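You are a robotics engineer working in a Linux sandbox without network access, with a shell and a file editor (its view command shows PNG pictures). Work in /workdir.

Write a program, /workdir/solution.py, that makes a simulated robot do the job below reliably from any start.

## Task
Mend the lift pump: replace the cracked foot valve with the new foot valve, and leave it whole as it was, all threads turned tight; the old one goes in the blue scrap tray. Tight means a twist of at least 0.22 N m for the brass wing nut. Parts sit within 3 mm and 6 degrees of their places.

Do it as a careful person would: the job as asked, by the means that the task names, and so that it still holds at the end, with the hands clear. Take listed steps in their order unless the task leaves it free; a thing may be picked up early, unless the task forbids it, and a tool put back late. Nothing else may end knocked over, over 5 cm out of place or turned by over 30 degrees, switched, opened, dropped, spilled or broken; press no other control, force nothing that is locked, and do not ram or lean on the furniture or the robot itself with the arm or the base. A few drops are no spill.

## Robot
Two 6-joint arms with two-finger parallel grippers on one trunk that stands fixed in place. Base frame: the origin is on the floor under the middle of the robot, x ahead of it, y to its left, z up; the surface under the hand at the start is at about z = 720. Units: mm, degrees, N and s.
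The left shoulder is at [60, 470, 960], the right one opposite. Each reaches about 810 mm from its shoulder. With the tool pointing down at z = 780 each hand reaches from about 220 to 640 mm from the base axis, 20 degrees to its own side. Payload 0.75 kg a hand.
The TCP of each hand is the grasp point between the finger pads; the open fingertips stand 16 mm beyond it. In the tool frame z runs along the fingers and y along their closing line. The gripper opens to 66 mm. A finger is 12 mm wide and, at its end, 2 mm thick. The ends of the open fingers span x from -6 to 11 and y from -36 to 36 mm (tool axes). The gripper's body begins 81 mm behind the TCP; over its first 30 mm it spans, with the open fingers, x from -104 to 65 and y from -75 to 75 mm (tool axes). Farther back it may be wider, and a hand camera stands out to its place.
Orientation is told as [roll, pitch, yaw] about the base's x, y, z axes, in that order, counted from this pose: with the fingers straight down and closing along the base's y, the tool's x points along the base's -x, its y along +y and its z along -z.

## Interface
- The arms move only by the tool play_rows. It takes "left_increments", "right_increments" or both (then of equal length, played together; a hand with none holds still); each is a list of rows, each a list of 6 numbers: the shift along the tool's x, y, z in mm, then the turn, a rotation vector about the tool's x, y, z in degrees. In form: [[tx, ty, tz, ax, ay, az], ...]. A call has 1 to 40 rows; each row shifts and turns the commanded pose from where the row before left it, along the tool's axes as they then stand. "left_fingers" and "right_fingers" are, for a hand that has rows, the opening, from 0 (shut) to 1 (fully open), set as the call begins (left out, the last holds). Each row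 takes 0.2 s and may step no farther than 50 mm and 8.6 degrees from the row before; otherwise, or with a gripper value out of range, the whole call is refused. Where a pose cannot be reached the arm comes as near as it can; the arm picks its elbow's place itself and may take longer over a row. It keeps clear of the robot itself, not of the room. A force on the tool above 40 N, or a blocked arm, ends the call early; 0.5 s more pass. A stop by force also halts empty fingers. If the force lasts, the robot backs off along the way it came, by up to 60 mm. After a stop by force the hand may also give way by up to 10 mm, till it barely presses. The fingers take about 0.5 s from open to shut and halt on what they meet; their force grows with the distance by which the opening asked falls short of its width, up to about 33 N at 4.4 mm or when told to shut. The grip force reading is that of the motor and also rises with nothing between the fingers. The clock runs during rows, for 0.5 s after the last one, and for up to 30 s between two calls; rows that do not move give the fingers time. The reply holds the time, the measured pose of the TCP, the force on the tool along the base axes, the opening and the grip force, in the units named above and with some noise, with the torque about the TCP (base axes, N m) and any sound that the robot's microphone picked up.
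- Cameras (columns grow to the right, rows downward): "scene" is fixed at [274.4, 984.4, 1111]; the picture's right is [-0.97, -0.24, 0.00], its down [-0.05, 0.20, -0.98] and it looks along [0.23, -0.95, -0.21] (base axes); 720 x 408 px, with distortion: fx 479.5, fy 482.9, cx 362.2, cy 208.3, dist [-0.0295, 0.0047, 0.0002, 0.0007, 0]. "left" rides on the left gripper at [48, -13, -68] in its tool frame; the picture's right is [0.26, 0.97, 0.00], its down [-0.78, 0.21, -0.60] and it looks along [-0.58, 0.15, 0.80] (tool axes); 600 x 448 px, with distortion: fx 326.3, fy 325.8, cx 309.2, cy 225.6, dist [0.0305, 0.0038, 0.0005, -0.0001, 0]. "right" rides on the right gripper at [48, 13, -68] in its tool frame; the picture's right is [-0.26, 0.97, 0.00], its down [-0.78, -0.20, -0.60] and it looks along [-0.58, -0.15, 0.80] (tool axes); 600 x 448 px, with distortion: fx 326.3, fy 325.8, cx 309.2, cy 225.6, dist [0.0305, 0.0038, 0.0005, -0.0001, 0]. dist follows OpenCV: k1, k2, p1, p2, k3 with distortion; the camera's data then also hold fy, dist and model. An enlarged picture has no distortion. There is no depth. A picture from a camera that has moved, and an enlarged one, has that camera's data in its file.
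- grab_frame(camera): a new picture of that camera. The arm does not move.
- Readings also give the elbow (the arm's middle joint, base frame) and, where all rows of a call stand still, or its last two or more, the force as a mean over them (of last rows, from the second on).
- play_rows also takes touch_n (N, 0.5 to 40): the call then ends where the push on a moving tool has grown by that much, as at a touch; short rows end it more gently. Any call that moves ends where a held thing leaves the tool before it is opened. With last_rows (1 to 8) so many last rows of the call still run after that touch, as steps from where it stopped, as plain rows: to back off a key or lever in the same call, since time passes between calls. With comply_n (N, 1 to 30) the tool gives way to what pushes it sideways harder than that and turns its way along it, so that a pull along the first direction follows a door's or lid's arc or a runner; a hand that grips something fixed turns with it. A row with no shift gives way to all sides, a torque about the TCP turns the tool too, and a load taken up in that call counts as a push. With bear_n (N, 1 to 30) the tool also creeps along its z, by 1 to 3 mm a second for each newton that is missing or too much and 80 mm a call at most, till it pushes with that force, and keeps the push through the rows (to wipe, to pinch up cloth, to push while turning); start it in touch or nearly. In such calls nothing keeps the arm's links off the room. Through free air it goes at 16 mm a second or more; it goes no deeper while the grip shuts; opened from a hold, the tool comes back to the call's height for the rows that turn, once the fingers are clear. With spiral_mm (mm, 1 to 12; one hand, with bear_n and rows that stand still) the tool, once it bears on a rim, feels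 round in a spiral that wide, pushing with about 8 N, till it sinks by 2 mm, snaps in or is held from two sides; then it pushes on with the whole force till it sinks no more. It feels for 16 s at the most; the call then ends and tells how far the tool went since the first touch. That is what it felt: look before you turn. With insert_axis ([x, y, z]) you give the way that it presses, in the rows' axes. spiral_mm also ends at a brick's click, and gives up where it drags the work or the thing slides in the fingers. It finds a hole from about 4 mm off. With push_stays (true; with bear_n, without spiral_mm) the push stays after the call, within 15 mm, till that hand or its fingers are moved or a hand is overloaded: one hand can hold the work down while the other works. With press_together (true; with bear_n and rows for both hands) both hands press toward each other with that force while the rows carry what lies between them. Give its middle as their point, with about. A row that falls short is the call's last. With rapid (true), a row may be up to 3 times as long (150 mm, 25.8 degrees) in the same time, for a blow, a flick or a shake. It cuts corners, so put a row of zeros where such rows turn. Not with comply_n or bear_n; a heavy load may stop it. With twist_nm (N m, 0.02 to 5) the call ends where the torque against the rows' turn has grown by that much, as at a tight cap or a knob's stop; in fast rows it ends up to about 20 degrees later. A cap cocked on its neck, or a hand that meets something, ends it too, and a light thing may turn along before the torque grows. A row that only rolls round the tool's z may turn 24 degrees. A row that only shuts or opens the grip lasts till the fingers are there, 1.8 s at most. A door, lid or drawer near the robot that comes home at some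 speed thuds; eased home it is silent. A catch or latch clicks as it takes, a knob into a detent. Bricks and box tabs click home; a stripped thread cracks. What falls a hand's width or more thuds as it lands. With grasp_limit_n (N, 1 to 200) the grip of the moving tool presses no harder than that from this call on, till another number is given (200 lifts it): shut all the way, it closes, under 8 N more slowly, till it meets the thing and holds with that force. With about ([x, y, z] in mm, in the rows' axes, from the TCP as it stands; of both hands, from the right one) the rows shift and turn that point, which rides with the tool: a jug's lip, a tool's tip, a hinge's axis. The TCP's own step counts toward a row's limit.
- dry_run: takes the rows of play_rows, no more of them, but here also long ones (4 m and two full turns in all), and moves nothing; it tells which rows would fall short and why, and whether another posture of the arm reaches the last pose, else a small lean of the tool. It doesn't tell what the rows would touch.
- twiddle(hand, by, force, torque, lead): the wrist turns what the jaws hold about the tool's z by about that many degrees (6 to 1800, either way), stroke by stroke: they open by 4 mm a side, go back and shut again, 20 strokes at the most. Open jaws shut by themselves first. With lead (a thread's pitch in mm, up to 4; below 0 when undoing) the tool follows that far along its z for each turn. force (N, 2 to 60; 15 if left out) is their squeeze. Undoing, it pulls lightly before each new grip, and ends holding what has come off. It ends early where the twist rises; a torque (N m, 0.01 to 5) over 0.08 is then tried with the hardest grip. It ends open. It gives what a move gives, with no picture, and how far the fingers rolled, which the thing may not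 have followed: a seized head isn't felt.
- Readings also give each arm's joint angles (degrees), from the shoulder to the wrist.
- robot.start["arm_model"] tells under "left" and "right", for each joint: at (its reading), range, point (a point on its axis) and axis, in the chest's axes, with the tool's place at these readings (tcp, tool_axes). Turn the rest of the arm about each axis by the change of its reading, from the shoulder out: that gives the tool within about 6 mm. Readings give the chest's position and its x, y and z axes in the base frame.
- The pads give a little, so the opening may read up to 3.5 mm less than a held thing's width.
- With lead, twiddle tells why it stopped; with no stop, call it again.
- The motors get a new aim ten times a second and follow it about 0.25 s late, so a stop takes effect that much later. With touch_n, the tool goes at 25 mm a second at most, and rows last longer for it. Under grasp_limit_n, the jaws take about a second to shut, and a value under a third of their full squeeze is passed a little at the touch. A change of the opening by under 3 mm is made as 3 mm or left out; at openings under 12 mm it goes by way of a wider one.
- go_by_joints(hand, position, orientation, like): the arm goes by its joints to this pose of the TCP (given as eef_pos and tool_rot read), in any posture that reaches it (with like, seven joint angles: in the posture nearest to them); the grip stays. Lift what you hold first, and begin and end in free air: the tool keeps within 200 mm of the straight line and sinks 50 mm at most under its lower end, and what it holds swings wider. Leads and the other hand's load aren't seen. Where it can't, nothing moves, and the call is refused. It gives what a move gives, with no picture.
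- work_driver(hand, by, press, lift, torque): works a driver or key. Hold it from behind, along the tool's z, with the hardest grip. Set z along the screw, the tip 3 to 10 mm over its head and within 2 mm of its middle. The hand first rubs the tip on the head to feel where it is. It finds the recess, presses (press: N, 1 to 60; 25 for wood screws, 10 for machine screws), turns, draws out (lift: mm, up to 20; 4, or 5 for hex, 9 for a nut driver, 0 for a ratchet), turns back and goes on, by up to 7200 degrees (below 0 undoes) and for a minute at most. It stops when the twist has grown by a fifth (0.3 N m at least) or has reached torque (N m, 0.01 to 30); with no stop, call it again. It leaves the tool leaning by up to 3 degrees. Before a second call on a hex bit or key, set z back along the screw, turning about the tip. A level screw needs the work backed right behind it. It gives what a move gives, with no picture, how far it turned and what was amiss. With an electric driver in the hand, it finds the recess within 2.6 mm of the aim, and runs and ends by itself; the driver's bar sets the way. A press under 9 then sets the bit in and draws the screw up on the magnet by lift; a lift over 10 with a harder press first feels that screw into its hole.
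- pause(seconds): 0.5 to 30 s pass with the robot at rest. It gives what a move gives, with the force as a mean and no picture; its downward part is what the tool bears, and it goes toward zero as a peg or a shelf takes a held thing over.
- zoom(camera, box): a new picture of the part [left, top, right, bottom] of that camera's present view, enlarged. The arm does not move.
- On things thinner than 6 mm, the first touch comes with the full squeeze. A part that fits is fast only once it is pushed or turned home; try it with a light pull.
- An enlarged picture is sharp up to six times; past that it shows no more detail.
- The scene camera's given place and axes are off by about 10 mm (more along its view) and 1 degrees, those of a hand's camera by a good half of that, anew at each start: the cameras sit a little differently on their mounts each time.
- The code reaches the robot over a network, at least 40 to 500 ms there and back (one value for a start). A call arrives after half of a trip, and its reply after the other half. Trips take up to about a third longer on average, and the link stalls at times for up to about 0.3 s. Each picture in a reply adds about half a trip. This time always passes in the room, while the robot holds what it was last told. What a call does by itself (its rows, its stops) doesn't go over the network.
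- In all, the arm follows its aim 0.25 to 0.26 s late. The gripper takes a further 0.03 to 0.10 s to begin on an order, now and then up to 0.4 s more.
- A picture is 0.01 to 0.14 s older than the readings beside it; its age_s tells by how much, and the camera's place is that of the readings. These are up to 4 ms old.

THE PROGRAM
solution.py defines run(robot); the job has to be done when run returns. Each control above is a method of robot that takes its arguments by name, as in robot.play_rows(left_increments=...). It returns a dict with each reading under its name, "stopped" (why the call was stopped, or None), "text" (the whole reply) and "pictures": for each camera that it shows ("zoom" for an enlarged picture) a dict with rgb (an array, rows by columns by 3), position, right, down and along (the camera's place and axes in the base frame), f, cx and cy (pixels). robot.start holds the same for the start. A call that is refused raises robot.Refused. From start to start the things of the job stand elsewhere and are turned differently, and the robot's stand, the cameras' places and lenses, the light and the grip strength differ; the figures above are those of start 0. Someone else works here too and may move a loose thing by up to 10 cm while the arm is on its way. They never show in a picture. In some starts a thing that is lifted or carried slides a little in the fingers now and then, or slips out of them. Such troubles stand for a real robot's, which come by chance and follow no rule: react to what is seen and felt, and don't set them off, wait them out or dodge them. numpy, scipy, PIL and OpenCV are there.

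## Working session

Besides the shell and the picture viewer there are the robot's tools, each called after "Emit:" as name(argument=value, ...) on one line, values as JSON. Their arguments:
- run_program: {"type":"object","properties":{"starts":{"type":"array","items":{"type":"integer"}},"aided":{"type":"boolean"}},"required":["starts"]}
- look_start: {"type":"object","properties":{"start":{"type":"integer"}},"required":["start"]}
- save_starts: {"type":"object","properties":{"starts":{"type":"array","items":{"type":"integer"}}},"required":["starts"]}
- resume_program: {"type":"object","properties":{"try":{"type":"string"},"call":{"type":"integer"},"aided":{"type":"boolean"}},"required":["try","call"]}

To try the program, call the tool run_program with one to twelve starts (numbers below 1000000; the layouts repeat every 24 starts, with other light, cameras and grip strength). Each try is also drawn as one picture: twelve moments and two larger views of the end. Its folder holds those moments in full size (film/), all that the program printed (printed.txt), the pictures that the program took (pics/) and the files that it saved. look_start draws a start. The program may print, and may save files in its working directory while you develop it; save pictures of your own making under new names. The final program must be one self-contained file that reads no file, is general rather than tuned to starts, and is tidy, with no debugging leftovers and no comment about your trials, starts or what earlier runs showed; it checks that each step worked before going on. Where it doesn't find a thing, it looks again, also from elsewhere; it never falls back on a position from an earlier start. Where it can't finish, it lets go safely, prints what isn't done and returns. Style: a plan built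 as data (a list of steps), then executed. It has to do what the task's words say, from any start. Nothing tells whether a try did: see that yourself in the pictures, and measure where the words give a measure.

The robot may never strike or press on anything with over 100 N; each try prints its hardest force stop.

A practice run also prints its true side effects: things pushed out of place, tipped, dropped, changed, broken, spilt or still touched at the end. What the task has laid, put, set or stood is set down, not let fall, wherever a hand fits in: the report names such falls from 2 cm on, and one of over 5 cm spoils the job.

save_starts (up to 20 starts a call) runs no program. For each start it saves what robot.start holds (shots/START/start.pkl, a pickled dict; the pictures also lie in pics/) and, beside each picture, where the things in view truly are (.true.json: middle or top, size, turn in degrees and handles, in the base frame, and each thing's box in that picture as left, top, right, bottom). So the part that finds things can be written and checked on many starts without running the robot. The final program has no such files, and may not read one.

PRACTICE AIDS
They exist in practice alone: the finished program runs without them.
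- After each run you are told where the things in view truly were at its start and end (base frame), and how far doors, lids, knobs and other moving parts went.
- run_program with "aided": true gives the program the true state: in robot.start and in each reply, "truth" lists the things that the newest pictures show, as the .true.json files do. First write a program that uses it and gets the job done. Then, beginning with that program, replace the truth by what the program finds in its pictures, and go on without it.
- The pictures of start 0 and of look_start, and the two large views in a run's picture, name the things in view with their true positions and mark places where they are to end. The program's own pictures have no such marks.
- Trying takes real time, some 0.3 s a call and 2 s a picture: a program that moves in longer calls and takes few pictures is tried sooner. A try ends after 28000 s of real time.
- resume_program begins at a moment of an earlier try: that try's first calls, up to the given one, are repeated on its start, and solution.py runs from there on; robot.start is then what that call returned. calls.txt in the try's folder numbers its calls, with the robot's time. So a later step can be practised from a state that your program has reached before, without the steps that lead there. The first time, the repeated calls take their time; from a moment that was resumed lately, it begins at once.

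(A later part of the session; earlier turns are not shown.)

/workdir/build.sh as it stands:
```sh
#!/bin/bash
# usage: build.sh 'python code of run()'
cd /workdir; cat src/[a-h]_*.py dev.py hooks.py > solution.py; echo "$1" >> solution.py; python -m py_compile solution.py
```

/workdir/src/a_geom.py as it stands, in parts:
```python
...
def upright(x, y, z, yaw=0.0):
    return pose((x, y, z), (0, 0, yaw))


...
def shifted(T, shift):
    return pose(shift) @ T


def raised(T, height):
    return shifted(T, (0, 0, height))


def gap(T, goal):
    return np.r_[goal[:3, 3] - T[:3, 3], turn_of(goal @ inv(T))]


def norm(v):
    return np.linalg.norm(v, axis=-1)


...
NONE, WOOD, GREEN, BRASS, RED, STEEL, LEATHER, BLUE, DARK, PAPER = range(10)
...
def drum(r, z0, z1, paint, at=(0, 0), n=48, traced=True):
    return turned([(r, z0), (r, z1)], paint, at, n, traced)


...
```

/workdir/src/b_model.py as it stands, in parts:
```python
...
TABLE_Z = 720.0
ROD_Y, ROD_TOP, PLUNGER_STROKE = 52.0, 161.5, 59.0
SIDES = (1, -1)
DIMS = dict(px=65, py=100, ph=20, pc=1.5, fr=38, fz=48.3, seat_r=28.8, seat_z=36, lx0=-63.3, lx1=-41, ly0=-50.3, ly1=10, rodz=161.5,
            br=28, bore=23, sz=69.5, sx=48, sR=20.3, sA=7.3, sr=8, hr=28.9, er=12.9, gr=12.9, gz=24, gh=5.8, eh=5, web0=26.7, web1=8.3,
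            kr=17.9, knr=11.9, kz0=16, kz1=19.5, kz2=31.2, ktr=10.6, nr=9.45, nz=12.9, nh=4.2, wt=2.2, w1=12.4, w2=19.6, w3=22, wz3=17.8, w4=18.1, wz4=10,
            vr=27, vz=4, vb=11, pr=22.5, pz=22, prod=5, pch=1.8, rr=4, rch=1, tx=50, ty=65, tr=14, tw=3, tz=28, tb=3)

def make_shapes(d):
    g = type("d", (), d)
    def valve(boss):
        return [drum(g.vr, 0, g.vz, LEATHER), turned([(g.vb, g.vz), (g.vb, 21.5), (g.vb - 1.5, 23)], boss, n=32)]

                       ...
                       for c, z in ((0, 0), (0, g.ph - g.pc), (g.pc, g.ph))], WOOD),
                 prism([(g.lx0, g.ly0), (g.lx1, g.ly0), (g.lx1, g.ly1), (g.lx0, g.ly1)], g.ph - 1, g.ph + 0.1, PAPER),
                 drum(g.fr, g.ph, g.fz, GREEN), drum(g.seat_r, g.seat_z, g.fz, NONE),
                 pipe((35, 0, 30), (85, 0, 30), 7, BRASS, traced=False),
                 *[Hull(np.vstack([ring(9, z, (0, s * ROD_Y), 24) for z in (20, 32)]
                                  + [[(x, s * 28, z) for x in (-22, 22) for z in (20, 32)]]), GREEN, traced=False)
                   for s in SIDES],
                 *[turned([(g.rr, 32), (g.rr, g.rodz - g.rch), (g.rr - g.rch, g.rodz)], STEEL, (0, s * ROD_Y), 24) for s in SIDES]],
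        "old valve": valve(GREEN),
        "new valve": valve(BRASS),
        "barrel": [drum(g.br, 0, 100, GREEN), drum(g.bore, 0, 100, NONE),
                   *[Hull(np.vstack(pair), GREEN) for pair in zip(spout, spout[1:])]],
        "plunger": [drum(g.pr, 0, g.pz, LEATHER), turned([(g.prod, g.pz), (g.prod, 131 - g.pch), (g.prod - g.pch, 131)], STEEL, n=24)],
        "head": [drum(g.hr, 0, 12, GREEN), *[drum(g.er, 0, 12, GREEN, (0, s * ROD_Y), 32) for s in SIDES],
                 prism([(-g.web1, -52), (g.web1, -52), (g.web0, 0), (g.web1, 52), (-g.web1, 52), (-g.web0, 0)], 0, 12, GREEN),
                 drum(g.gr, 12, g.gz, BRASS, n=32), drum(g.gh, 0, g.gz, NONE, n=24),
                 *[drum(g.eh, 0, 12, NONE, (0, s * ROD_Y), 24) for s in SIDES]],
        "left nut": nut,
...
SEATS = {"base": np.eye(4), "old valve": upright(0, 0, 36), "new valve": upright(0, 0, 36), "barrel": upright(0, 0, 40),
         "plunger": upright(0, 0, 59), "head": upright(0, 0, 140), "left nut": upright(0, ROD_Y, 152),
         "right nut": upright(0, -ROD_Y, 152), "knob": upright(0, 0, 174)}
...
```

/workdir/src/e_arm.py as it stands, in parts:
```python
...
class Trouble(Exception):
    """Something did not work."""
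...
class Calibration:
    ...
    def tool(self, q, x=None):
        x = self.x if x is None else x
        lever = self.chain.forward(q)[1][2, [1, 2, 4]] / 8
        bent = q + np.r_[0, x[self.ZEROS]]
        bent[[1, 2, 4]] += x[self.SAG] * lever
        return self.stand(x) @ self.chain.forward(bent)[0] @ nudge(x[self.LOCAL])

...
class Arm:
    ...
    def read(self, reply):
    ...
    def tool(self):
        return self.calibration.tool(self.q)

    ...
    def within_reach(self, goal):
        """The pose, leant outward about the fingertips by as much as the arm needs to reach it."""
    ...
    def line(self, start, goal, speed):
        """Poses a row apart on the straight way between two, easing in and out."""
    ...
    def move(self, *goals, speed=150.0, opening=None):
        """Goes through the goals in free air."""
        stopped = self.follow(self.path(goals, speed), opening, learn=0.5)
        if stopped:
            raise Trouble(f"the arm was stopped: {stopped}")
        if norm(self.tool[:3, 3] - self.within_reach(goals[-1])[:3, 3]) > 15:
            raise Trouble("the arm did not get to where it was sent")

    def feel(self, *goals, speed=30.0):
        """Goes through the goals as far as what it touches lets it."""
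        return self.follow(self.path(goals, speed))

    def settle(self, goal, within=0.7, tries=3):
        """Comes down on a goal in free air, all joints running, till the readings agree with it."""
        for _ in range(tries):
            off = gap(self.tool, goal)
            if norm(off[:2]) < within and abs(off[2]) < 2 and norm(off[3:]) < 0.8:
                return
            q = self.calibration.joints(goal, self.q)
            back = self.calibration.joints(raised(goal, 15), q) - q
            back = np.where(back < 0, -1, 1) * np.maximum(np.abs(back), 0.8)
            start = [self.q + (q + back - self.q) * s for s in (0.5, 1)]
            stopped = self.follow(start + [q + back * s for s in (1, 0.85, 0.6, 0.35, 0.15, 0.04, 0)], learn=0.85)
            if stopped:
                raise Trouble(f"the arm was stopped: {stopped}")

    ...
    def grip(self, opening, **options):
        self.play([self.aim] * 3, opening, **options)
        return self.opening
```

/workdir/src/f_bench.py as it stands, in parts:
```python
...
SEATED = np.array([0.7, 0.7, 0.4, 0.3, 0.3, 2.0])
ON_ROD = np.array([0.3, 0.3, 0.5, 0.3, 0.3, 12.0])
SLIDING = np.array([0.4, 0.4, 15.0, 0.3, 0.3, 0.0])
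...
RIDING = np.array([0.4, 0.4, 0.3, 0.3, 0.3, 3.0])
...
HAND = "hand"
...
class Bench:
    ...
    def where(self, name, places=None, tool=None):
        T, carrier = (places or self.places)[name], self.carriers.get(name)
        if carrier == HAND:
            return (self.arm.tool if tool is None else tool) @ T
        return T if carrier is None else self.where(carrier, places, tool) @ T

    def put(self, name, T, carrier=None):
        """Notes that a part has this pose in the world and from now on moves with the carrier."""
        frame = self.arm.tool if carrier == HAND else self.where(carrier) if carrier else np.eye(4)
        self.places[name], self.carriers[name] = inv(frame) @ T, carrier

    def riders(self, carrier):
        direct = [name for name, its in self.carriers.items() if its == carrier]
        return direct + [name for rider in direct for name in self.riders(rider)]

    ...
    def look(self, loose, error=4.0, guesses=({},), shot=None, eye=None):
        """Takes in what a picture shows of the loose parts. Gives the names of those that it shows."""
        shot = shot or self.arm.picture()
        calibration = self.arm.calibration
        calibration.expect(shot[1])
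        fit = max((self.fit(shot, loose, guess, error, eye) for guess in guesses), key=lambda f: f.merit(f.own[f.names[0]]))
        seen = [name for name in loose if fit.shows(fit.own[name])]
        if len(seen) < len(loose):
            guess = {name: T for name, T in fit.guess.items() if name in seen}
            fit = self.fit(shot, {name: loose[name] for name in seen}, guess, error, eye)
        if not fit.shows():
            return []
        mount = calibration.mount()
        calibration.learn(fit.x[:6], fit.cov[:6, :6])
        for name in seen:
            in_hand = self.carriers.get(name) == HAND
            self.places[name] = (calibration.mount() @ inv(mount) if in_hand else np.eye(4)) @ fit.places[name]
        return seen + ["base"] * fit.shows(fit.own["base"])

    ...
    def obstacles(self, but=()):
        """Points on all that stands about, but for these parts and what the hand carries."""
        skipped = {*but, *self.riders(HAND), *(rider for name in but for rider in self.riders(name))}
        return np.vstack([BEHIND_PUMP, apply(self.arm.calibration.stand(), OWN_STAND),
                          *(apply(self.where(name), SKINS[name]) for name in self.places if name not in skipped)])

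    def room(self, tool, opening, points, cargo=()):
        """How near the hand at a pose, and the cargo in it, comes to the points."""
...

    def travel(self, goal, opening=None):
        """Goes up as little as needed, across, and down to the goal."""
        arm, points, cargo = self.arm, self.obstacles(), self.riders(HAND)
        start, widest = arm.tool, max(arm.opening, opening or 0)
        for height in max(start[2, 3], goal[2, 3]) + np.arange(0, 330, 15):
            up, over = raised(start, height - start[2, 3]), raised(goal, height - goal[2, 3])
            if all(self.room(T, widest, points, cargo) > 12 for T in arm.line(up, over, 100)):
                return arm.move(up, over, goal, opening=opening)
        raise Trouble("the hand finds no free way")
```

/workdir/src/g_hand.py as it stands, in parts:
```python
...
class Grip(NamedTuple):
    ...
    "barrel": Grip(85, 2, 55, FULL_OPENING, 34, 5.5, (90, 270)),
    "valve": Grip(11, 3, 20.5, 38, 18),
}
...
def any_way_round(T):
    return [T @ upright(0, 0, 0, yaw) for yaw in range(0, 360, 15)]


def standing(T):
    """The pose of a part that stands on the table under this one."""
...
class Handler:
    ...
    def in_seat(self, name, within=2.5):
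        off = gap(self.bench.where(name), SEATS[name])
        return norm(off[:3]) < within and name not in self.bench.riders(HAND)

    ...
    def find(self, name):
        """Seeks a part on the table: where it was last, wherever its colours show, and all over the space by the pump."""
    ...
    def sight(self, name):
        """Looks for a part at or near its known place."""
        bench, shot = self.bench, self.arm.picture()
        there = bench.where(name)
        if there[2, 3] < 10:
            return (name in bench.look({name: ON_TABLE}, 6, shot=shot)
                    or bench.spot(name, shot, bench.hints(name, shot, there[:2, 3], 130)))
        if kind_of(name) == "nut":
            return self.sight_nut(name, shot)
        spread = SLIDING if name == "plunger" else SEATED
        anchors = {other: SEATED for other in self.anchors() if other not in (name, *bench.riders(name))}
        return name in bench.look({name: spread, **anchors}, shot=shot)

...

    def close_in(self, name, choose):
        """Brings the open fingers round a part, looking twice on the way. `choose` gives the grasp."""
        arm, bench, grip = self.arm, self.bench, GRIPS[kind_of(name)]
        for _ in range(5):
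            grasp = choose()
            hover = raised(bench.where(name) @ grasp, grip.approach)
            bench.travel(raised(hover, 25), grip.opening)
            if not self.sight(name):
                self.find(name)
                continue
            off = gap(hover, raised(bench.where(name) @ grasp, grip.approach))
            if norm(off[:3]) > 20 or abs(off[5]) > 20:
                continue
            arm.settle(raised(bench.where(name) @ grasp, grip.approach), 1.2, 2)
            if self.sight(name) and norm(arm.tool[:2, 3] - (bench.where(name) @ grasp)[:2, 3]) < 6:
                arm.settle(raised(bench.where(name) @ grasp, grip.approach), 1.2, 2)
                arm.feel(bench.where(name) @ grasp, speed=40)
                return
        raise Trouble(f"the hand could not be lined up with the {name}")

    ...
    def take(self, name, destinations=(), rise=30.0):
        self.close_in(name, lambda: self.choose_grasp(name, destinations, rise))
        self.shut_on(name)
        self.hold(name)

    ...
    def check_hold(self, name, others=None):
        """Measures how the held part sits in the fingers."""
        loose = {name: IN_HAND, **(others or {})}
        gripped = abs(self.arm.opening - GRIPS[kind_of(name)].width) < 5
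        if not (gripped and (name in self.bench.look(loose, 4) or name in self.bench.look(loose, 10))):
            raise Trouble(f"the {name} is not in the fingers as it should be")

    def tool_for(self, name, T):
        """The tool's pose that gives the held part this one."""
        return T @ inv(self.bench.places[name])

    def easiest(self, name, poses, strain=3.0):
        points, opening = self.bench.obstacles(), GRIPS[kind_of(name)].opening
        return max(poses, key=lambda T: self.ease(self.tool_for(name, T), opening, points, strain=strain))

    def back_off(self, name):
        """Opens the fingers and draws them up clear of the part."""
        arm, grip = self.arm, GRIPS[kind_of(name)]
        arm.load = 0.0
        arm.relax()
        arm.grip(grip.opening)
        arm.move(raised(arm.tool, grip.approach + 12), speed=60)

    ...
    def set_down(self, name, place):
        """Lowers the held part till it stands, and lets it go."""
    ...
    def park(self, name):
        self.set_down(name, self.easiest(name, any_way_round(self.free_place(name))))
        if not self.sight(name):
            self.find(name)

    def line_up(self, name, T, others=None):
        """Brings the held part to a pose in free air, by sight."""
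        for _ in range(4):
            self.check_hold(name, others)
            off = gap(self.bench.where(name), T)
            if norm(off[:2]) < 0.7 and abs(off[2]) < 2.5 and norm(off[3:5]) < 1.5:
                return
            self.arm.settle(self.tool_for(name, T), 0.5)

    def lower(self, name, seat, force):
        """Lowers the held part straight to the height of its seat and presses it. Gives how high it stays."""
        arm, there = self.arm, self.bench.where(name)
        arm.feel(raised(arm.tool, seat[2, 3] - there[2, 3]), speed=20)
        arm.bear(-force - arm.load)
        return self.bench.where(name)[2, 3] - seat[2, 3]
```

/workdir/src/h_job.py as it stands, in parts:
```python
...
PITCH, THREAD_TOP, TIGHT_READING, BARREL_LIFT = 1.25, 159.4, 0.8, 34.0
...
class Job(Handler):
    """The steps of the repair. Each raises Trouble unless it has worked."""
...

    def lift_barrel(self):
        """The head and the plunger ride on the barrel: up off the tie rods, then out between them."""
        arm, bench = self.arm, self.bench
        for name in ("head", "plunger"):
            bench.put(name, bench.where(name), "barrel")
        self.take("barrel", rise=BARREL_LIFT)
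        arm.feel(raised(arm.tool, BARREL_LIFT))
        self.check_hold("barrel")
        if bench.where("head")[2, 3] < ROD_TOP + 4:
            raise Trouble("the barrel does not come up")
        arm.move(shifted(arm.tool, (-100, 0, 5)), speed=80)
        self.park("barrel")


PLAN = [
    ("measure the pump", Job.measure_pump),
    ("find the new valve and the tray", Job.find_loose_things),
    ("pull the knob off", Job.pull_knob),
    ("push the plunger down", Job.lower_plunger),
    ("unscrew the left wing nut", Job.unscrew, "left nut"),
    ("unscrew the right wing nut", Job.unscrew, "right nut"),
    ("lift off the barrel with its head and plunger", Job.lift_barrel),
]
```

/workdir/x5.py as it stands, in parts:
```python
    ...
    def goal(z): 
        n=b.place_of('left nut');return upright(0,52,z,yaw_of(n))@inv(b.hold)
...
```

View /workdir/v/m.png

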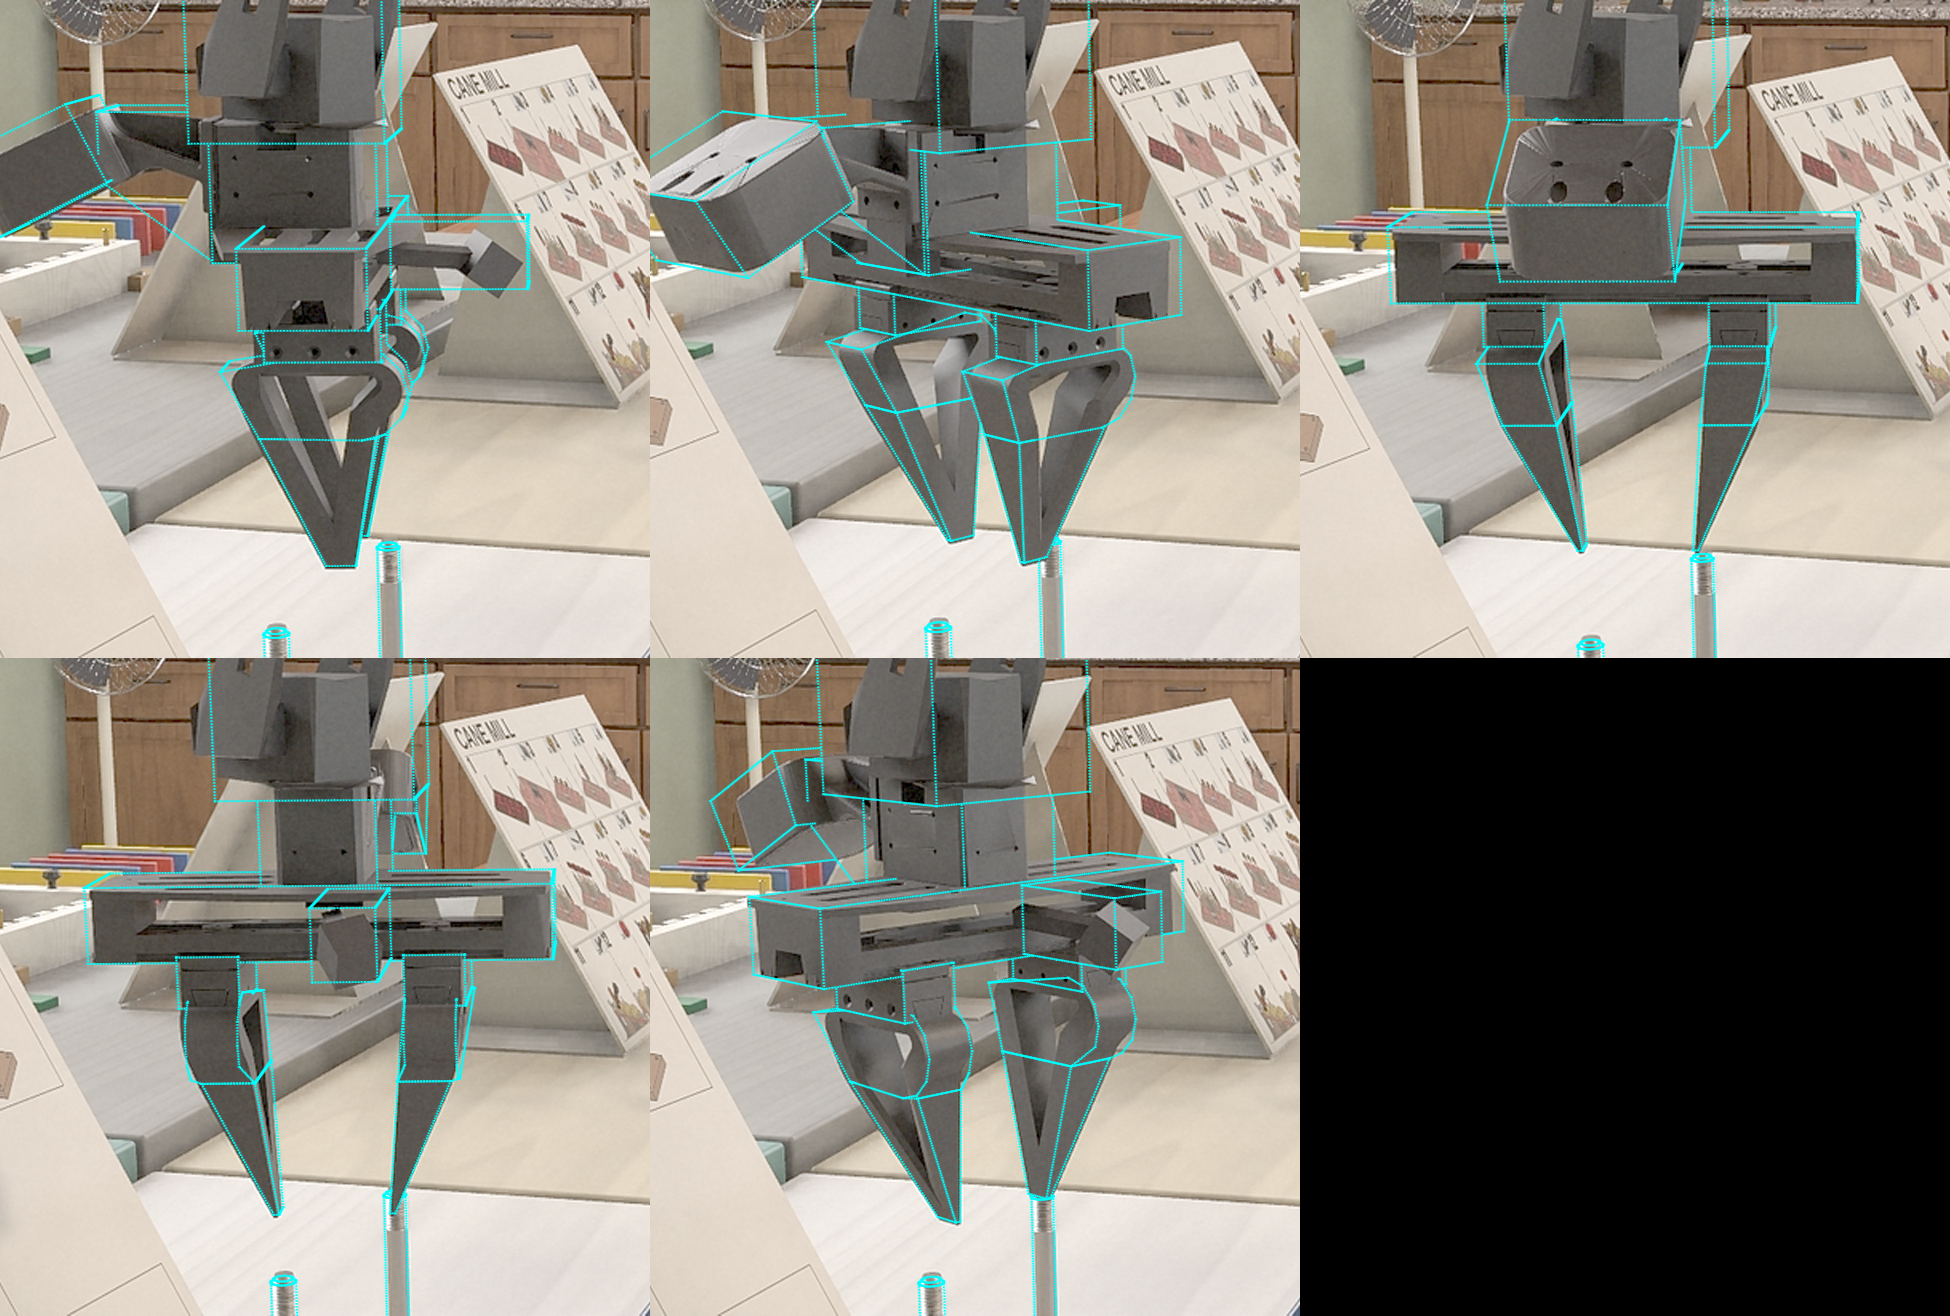

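View /workdir/v/d1.png

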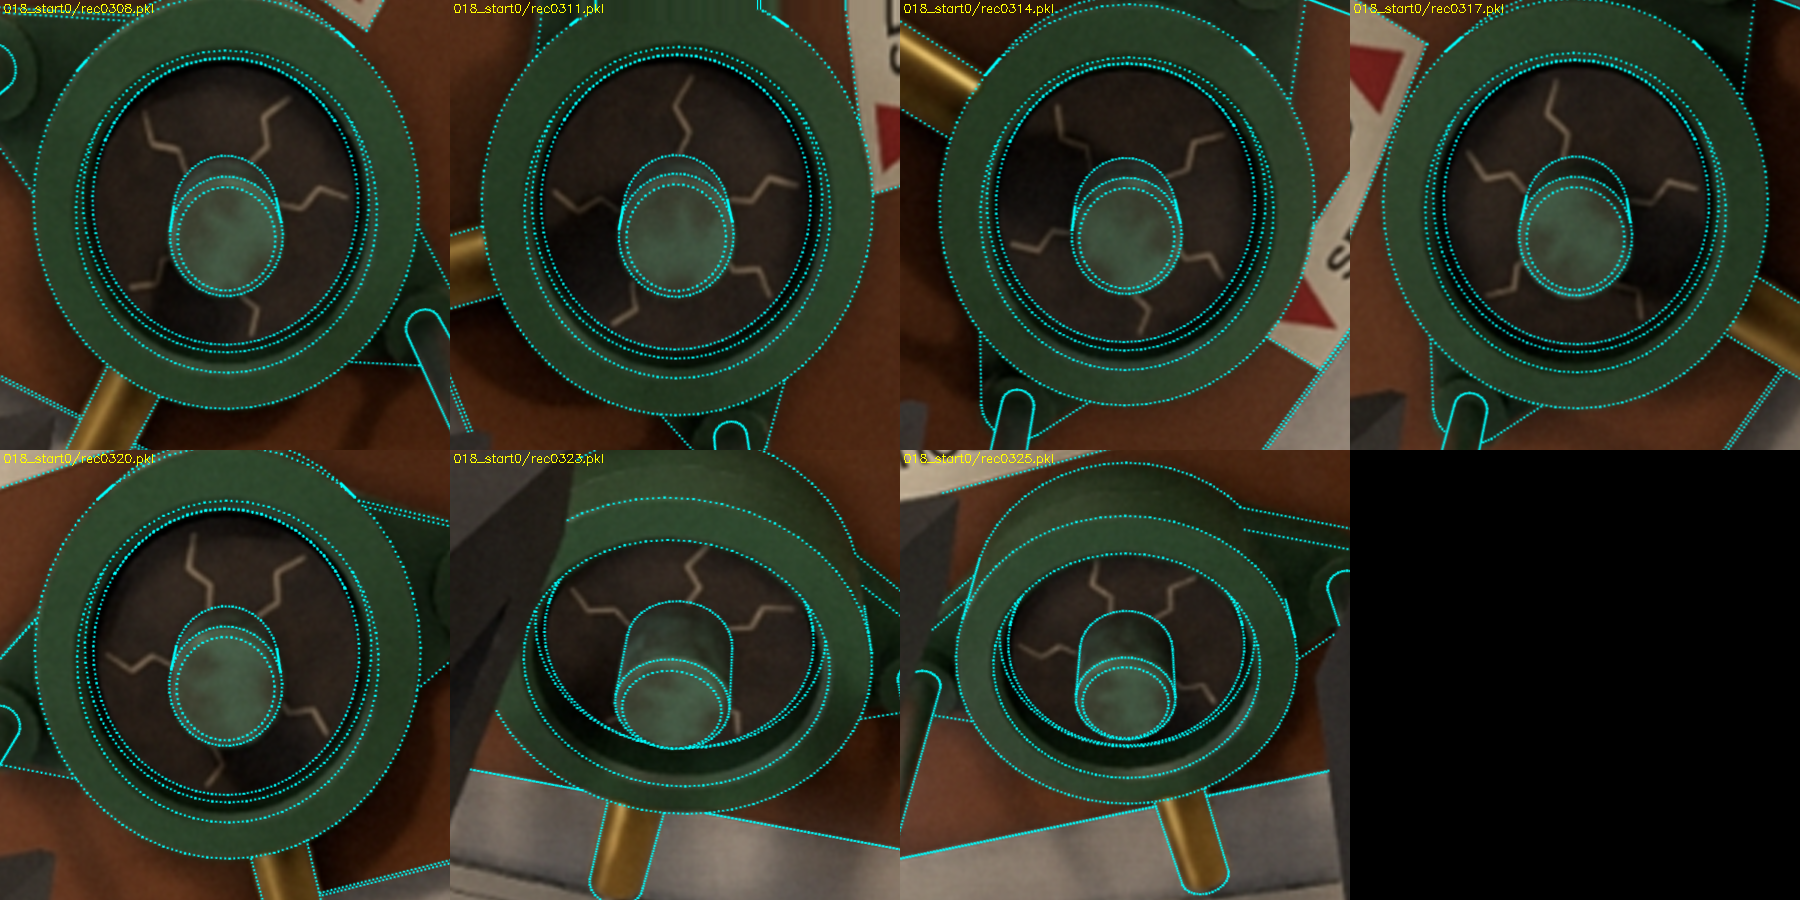

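```bash
cd /workdir && python - <<'E'
p='/workdir/src/b_model.py';s=open(p).read()
s=s.replace('''def valve(boss):
        return [drum(g.vr, 0, g.vz, LEATHER),''','''def valve(disc, boss):
        return [drum(g.vr, 0, g.vz, disc),''').replace('valve(GREEN)','valve(DARK, GREEN)').replace('valve(BRASS)','valve(LEATHER, BRASS)')
s=s.replace("pch=1.8, rr=4, rch=1,","pch=1.5, rr=3.9, rch=0.3,").replace("seat_r=28.8","seat_r=29.5").replace("fz=48.3","fz=48.5").replace("rodz=161.5","rodz=162").replace("gh=5.8, eh=5","gh=5.7, eh=4.5").replace("hr=28.9","hr=28.8").replace("52.0, 161.5, 59.0","52.0, 162.0, 59.0")
open(p,'w').write(s)

p='/workdir/src/f_bench.py';s=open(p).read()
a=s.index('    def travel(')
s=s[:a]+'''    def is_tight(self, tool, opening):
        return self.room(tool, opening, self.obstacles(), self.riders(HAND)) < 11

    def travel(self, goal, opening=None):
        """Goes up as little as needed, across, and down to the goal."""
        arm, points, cargo = self.arm, self.obstacles(), self.riders(HAND)
        start, widest = arm.tool, max(arm.opening, opening or 0)
        for height in max(start[2, 3], goal[2, 3]) + np.arange(0, 330, 15):
            up, over = raised(start, height - start[2, 3]), raised(goal, height - goal[2, 3])
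            if all(self.room(T, widest, points, cargo) > 12 for T in arm.line(up, over, 100)):
                break
        else:
            raise Trouble("the hand finds no free way")
        if height > start[2, 3] and self.is_tight(start, arm.opening):
            arm.move(up, speed=70)
            up = arm.tool
        if height > goal[2, 3] and self.is_tight(goal, opening or arm.opening):
            arm.move(up, over, opening=opening)
            arm.settle(arm.within_reach(over), 1.0)
            arm.move(goal, speed=60)
        else:
            arm.move(up, over, goal, opening=opening)
'''
s=s.replace('''        fit = max((self.fit(shot, loose, guess, error, eye) for guess in guesses)''','''        guesses = [{**{name: SEATS[name] for name in loose if loose[name] is SEATED}, **guess} for guess in guesses]
        fit = max((self.fit(shot, loose, guess, error, eye) for guess in guesses)''')
open(p,'w').write(s)

p='/workdir/src/g_hand.py';s=open(p).read()
s=s.replace('"valve": Grip(11, 3, 20.5, 38, 18),','"valve": Grip(13, 3, 20.5, 33, 16, yaws=tuple(range(0, 360, 5))),')
s=s.replace('for yaw in range(0, 360, 15)]\n\n\ndef standing','for yaw in range(0, 360, 5)]\n\n\ndef standing')
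s=s.replace('''            arm.settle(raised(bench.where(name) @ grasp, grip.approach), 1.2, 2)
            if self.sight(name) and norm(arm.tool[:2, 3] - (bench.where(name) @ grasp)[:2, 3]) < 6:
                arm.settle(raised(bench.where(name) @ grasp, grip.approach), 1.2, 2)
''','''            self.adjust(raised(bench.where(name) @ grasp, grip.approach), 1.5, name)
            if self.sight(name) and norm(arm.tool[:2, 3] - (bench.where(name) @ grasp)[:2, 3]) < 6:
                self.adjust(raised(bench.where(name) @ grasp, grip.approach), 1.2, name)
''')
s=s.replace('''    def close_in(self''','''    def adjust(self, goal, within, name):
        """Moves the hand a short way to a goal over a part, as exactly as the room about it allows."""
        arm, bench = self.arm, self.bench
        if bench.room(raised(goal, 15), arm.opening, bench.obstacles([name]), bench.riders(HAND)) > 11:
            return arm.settle(goal, within)
        for _ in range(3):
            off = gap(arm.tool, goal)
            if norm(off[:2]) > max(within, 1.2) or abs(off[2]) > 2:
                arm.move(goal, speed=40)

    def close_in(self''')
s=s.replace('''            self.arm.settle(self.tool_for(name, T), 0.5)''','''            self.adjust(self.tool_for(name, T), within * 0.7, name)''')
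s=s.replace('''def line_up(self, name, T, others=None):''','''def line_up(self, name, T, within, others=None):''').replace("if norm(off[:2]) < 0.7 and","if norm(off[:2]) < within and")
s=s.replace('''        spread = SLIDING if name == "plunger" else SEATED
''','''        spread = SLIDING if name == "plunger" else SEATED if self.in_seat(name, 6) else SHIFTED
''')
open(p,'w').write(s)
p='/workdir/src/f_bench.py';s=open(p).read()
s=s.replace('''ON_ROD =''','''SHIFTED = np.array([1.5, 1.5, 3.0, 1.0, 1.0, 5.0])
ON_ROD =''')
open(p,'w').write(s)

p='/workdir/src/h_job.py';s=open(p).read()
a=s.index('    def lift_barrel');b=s.index('PLAN = [')
s=s[:a]+'''    def lift_barrel(self):
        """The head and the plunger ride on the barrel: up off the tie rods, then out between them."""
        arm, bench = self.arm, self.bench
        bench.put("barrel", SEATS["barrel"])
        for name in ("head", "plunger"):
            bench.put(name, SEATS[name], "barrel")
        self.take("barrel", rise=BARREL_LIFT)
        for _ in range(3):
            arm.feel(raised(arm.tool, SEATS["barrel"][2, 3] + BARREL_LIFT - bench.where("barrel")[2, 3]))
            self.check_hold("barrel", {"head": RIDING})
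            if bench.where("head")[2, 3] > ROD_TOP + 7:
                arm.move(shifted(arm.tool, BARREL_EXIT), speed=80)
                return self.park("barrel")
        raise Trouble("the barrel does not come up")

    def scrap_old_valve(self):
        arm, bench = self.arm, self.bench
        self.find("tray")
        self.take("old valve")
        arm.feel(raised(arm.tool, 22))
        self.check_hold("old valve")
        places = [T for x in (0, -6, 6) for y in (0, -20, 20)
                  for T in any_way_round(bench.where("tray") @ upright(x, y, TRAY_FLOOR))[::3]]
        self.set_down("old valve", self.easiest("old valve", places, strain=0.3))
        self.sight("old valve")

    def seat_new_valve(self):
        arm, bench, name = self.arm, self.bench, "new valve"
        self.take(name, any_way_round(SEATS[name]))
        arm.move(raised(arm.tool, 25), speed=60)
        self.check_hold(name)
        seat = self.easiest(name, any_way_round(SEATS[name]))
        bench.travel(self.tool_for(name, raised(seat, 20)))
        self.line_up(name, raised(seat, 18), 1.3)
        high = self.lower(name, seat, 4)
        bench.put(name, SEATS[name])
        self.back_off(name)
        self.sight(name)

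    def seat_barrel(self):
        arm, bench, name = self.arm, self.bench, "barrel"
        self.take(name, [SEATS[name]], BARREL_LIFT)
        arm.move(raised(arm.tool, 30), speed=60)
        self.check_hold(name, {"head": RIDING})
        over = self.tool_for(name, raised(SEATS[name], BARREL_LIFT))
        bench.travel(shifted(over, BARREL_EXIT))
        self.check_hold(name, {"head": RIDING})
        arm.move(raised(self.tool_for(name, raised(SEATS[name], BARREL_LIFT)), 5), speed=60)


'''+s[b:]
s=s.replace('''Job.lift_barrel),
''','''Job.lift_barrel),
    ("lay the cracked valve in the tray", Job.scrap_old_valve),
    ("seat the new valve", Job.seat_new_valve),
    ("put the barrel back with its head and plunger", Job.seat_barrel),
''')
s=s.replace('''NUTS =''','''BARREL_EXIT, TRAY_FLOOR = (-100, 0, 5), 4.0
NUTS =''')
open(p,'w').write(s)
E
./build.sh '
def run(robot):
    j=dev_run(robot,"/workdir/runs/018_start0/ck_x.pkl",7,9);peek(j,(0,0,120),110,"seat");ckpt(j,"x")'
```

```text
(no output)
```

Emit:
resume_program(try="018_start0", call=325, aided=true)

```text
start 0: the program ran to its end; ended at 668 s after 59 calls; force stops 0; side effects: lift barrel is still touched; picture: runs/019_start0/film.png
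truly, at the start (base frame, mm): new foot valve middle [396.0, 290.0, 732.0], turned -60.0 degrees; pump barrel middle [532.0, 280.0, 810.0], turned -90.0 degrees; pump plunger middle [555.0, 280.0, 844.0], turned -90.0 degrees; pump head middle [555.0, 280.0, 872.0], turned -90.0 degrees; brass wing nut middle [555.0, 332.0, 884.0], turned -90.0 degrees; brass wing nut middle [555.0, 228.0, 884.0], turned -90.0 degrees; red pump knob middle [555.0, 280.0, 913.0], turned -90.0 degrees; brass bush middle [375.0, -546.0, 731.0], turned -90.0 degrees; brass bush middle [445.0, -540.0, 731.0], turned -90.0 degrees; pale roller middle [570.0, -547.0, 793.0], turned -90.0 degrees; brass bush middle [375.0, -614.0, 731.0], turned -90.0 degrees; brass bush middle [445.0, -608.0, 731.0], turned -90.0 degrees; pale roller middle [570.0, -625.0, 793.0], turned -90.0 degrees; brass bush middle [445.0, -676.0, 731.0], turned -90.0 degrees; brass bush middle [375.0, -682.0, 731.0], turned -90.0 degrees; roller holder middle [570.0, -625.0, 734.0], turned -90.0 degrees
truly, at the end (base frame, mm): new foot valve middle [554.0, 280.0, 768.0], turned -64.0 degrees; pump barrel middle [532.0, 284.0, 848.0], turned -93.0 degrees; pump plunger middle [555.0, 282.0, 883.0], turned -93.0 degrees; pump head middle [555.0, 281.0, 910.0], turned -91.0 degrees; brass wing nut middle [517.0, 456.0, 733.0], turned 60.0 degrees; brass wing nut middle [421.0, 166.0, 733.0], turned 32.0 degrees; red pump knob middle [417.0, 397.0, 738.0], turned -90.0 degrees; cracked foot valve middle [493.0, -24.0, 736.0], turned -107.0 degrees; leaflet middle [775.0, 307.0, 853.0], turned -95.0 degrees; brass bush middle [375.0, -546.0, 731.0], turned -90.0 degrees; brass bush middle [445.0, -540.0, 731.0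], turned -90.0 degrees; pale roller middle [570.0, -547.0, 793.0], turned -90.0 degrees; brass bush middle [375.0, -614.0, 731.0], turned -90.0 degrees; brass bush middle [445.0, -608.0, 731.0], turned -90.0 degrees; pale roller middle [570.0, -625.0, 793.0], turned -90.0 degrees; brass bush middle [445.0, -676.0, 731.0], turned -90.0 degrees
```

```bash
cd /workdir && ls && ls src runs && wc -l src/*.py dev.py hooks.py && cat build.sh
```

```text
__pycache__
base.py
build.sh
cams0.pkl
dev.py
dimfit.py
dims.py
e1.py
hooks.py
kin.py
lg.sh
lib.py
model.py
mont.py
old_arm.py
old_work.py
pics
plot.py
runs
shots
solution.py
src
start0
t1.py
t10.py
t11.py
t2.py
t3.py
t4.py
t5.py
t6.py
t7.py
t8.py
t9.py
tab.py
v
vis.py
x1.py
x2.py
x3.py
x4.py
x5.py
x6.py
runs:
002_start1
004_start7
005_start0
006_start0
007_start0
007_start2
008_start0
009_start0
010_start0
011_start0
012_start0
013_start0
014_start0
015_start0
016_start0
017_start0
018_start0
019_start0

src:
a_geom.py
b_model.py
c_view.py
d_find.py
e_arm.py
f_bench.py
g_hand.py
h_job.py
  175 src/a_geom.py
   92 src/b_model.py
  163 src/c_view.py
   78 src/d_find.py
  274 src/e_arm.py
  147 src/f_bench.py
  247 src/g_hand.py
  221 src/h_job.py
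   40 dev.py
   76 hooks.py
 1513 total
#!/bin/bash
# usage: build.sh 'python code of run()'
cd /workdir; cat src/[a-h]_*.py dev.py hooks.py > solution.py; echo "$1" >> solution.py; python -m py_compile solution.py
```

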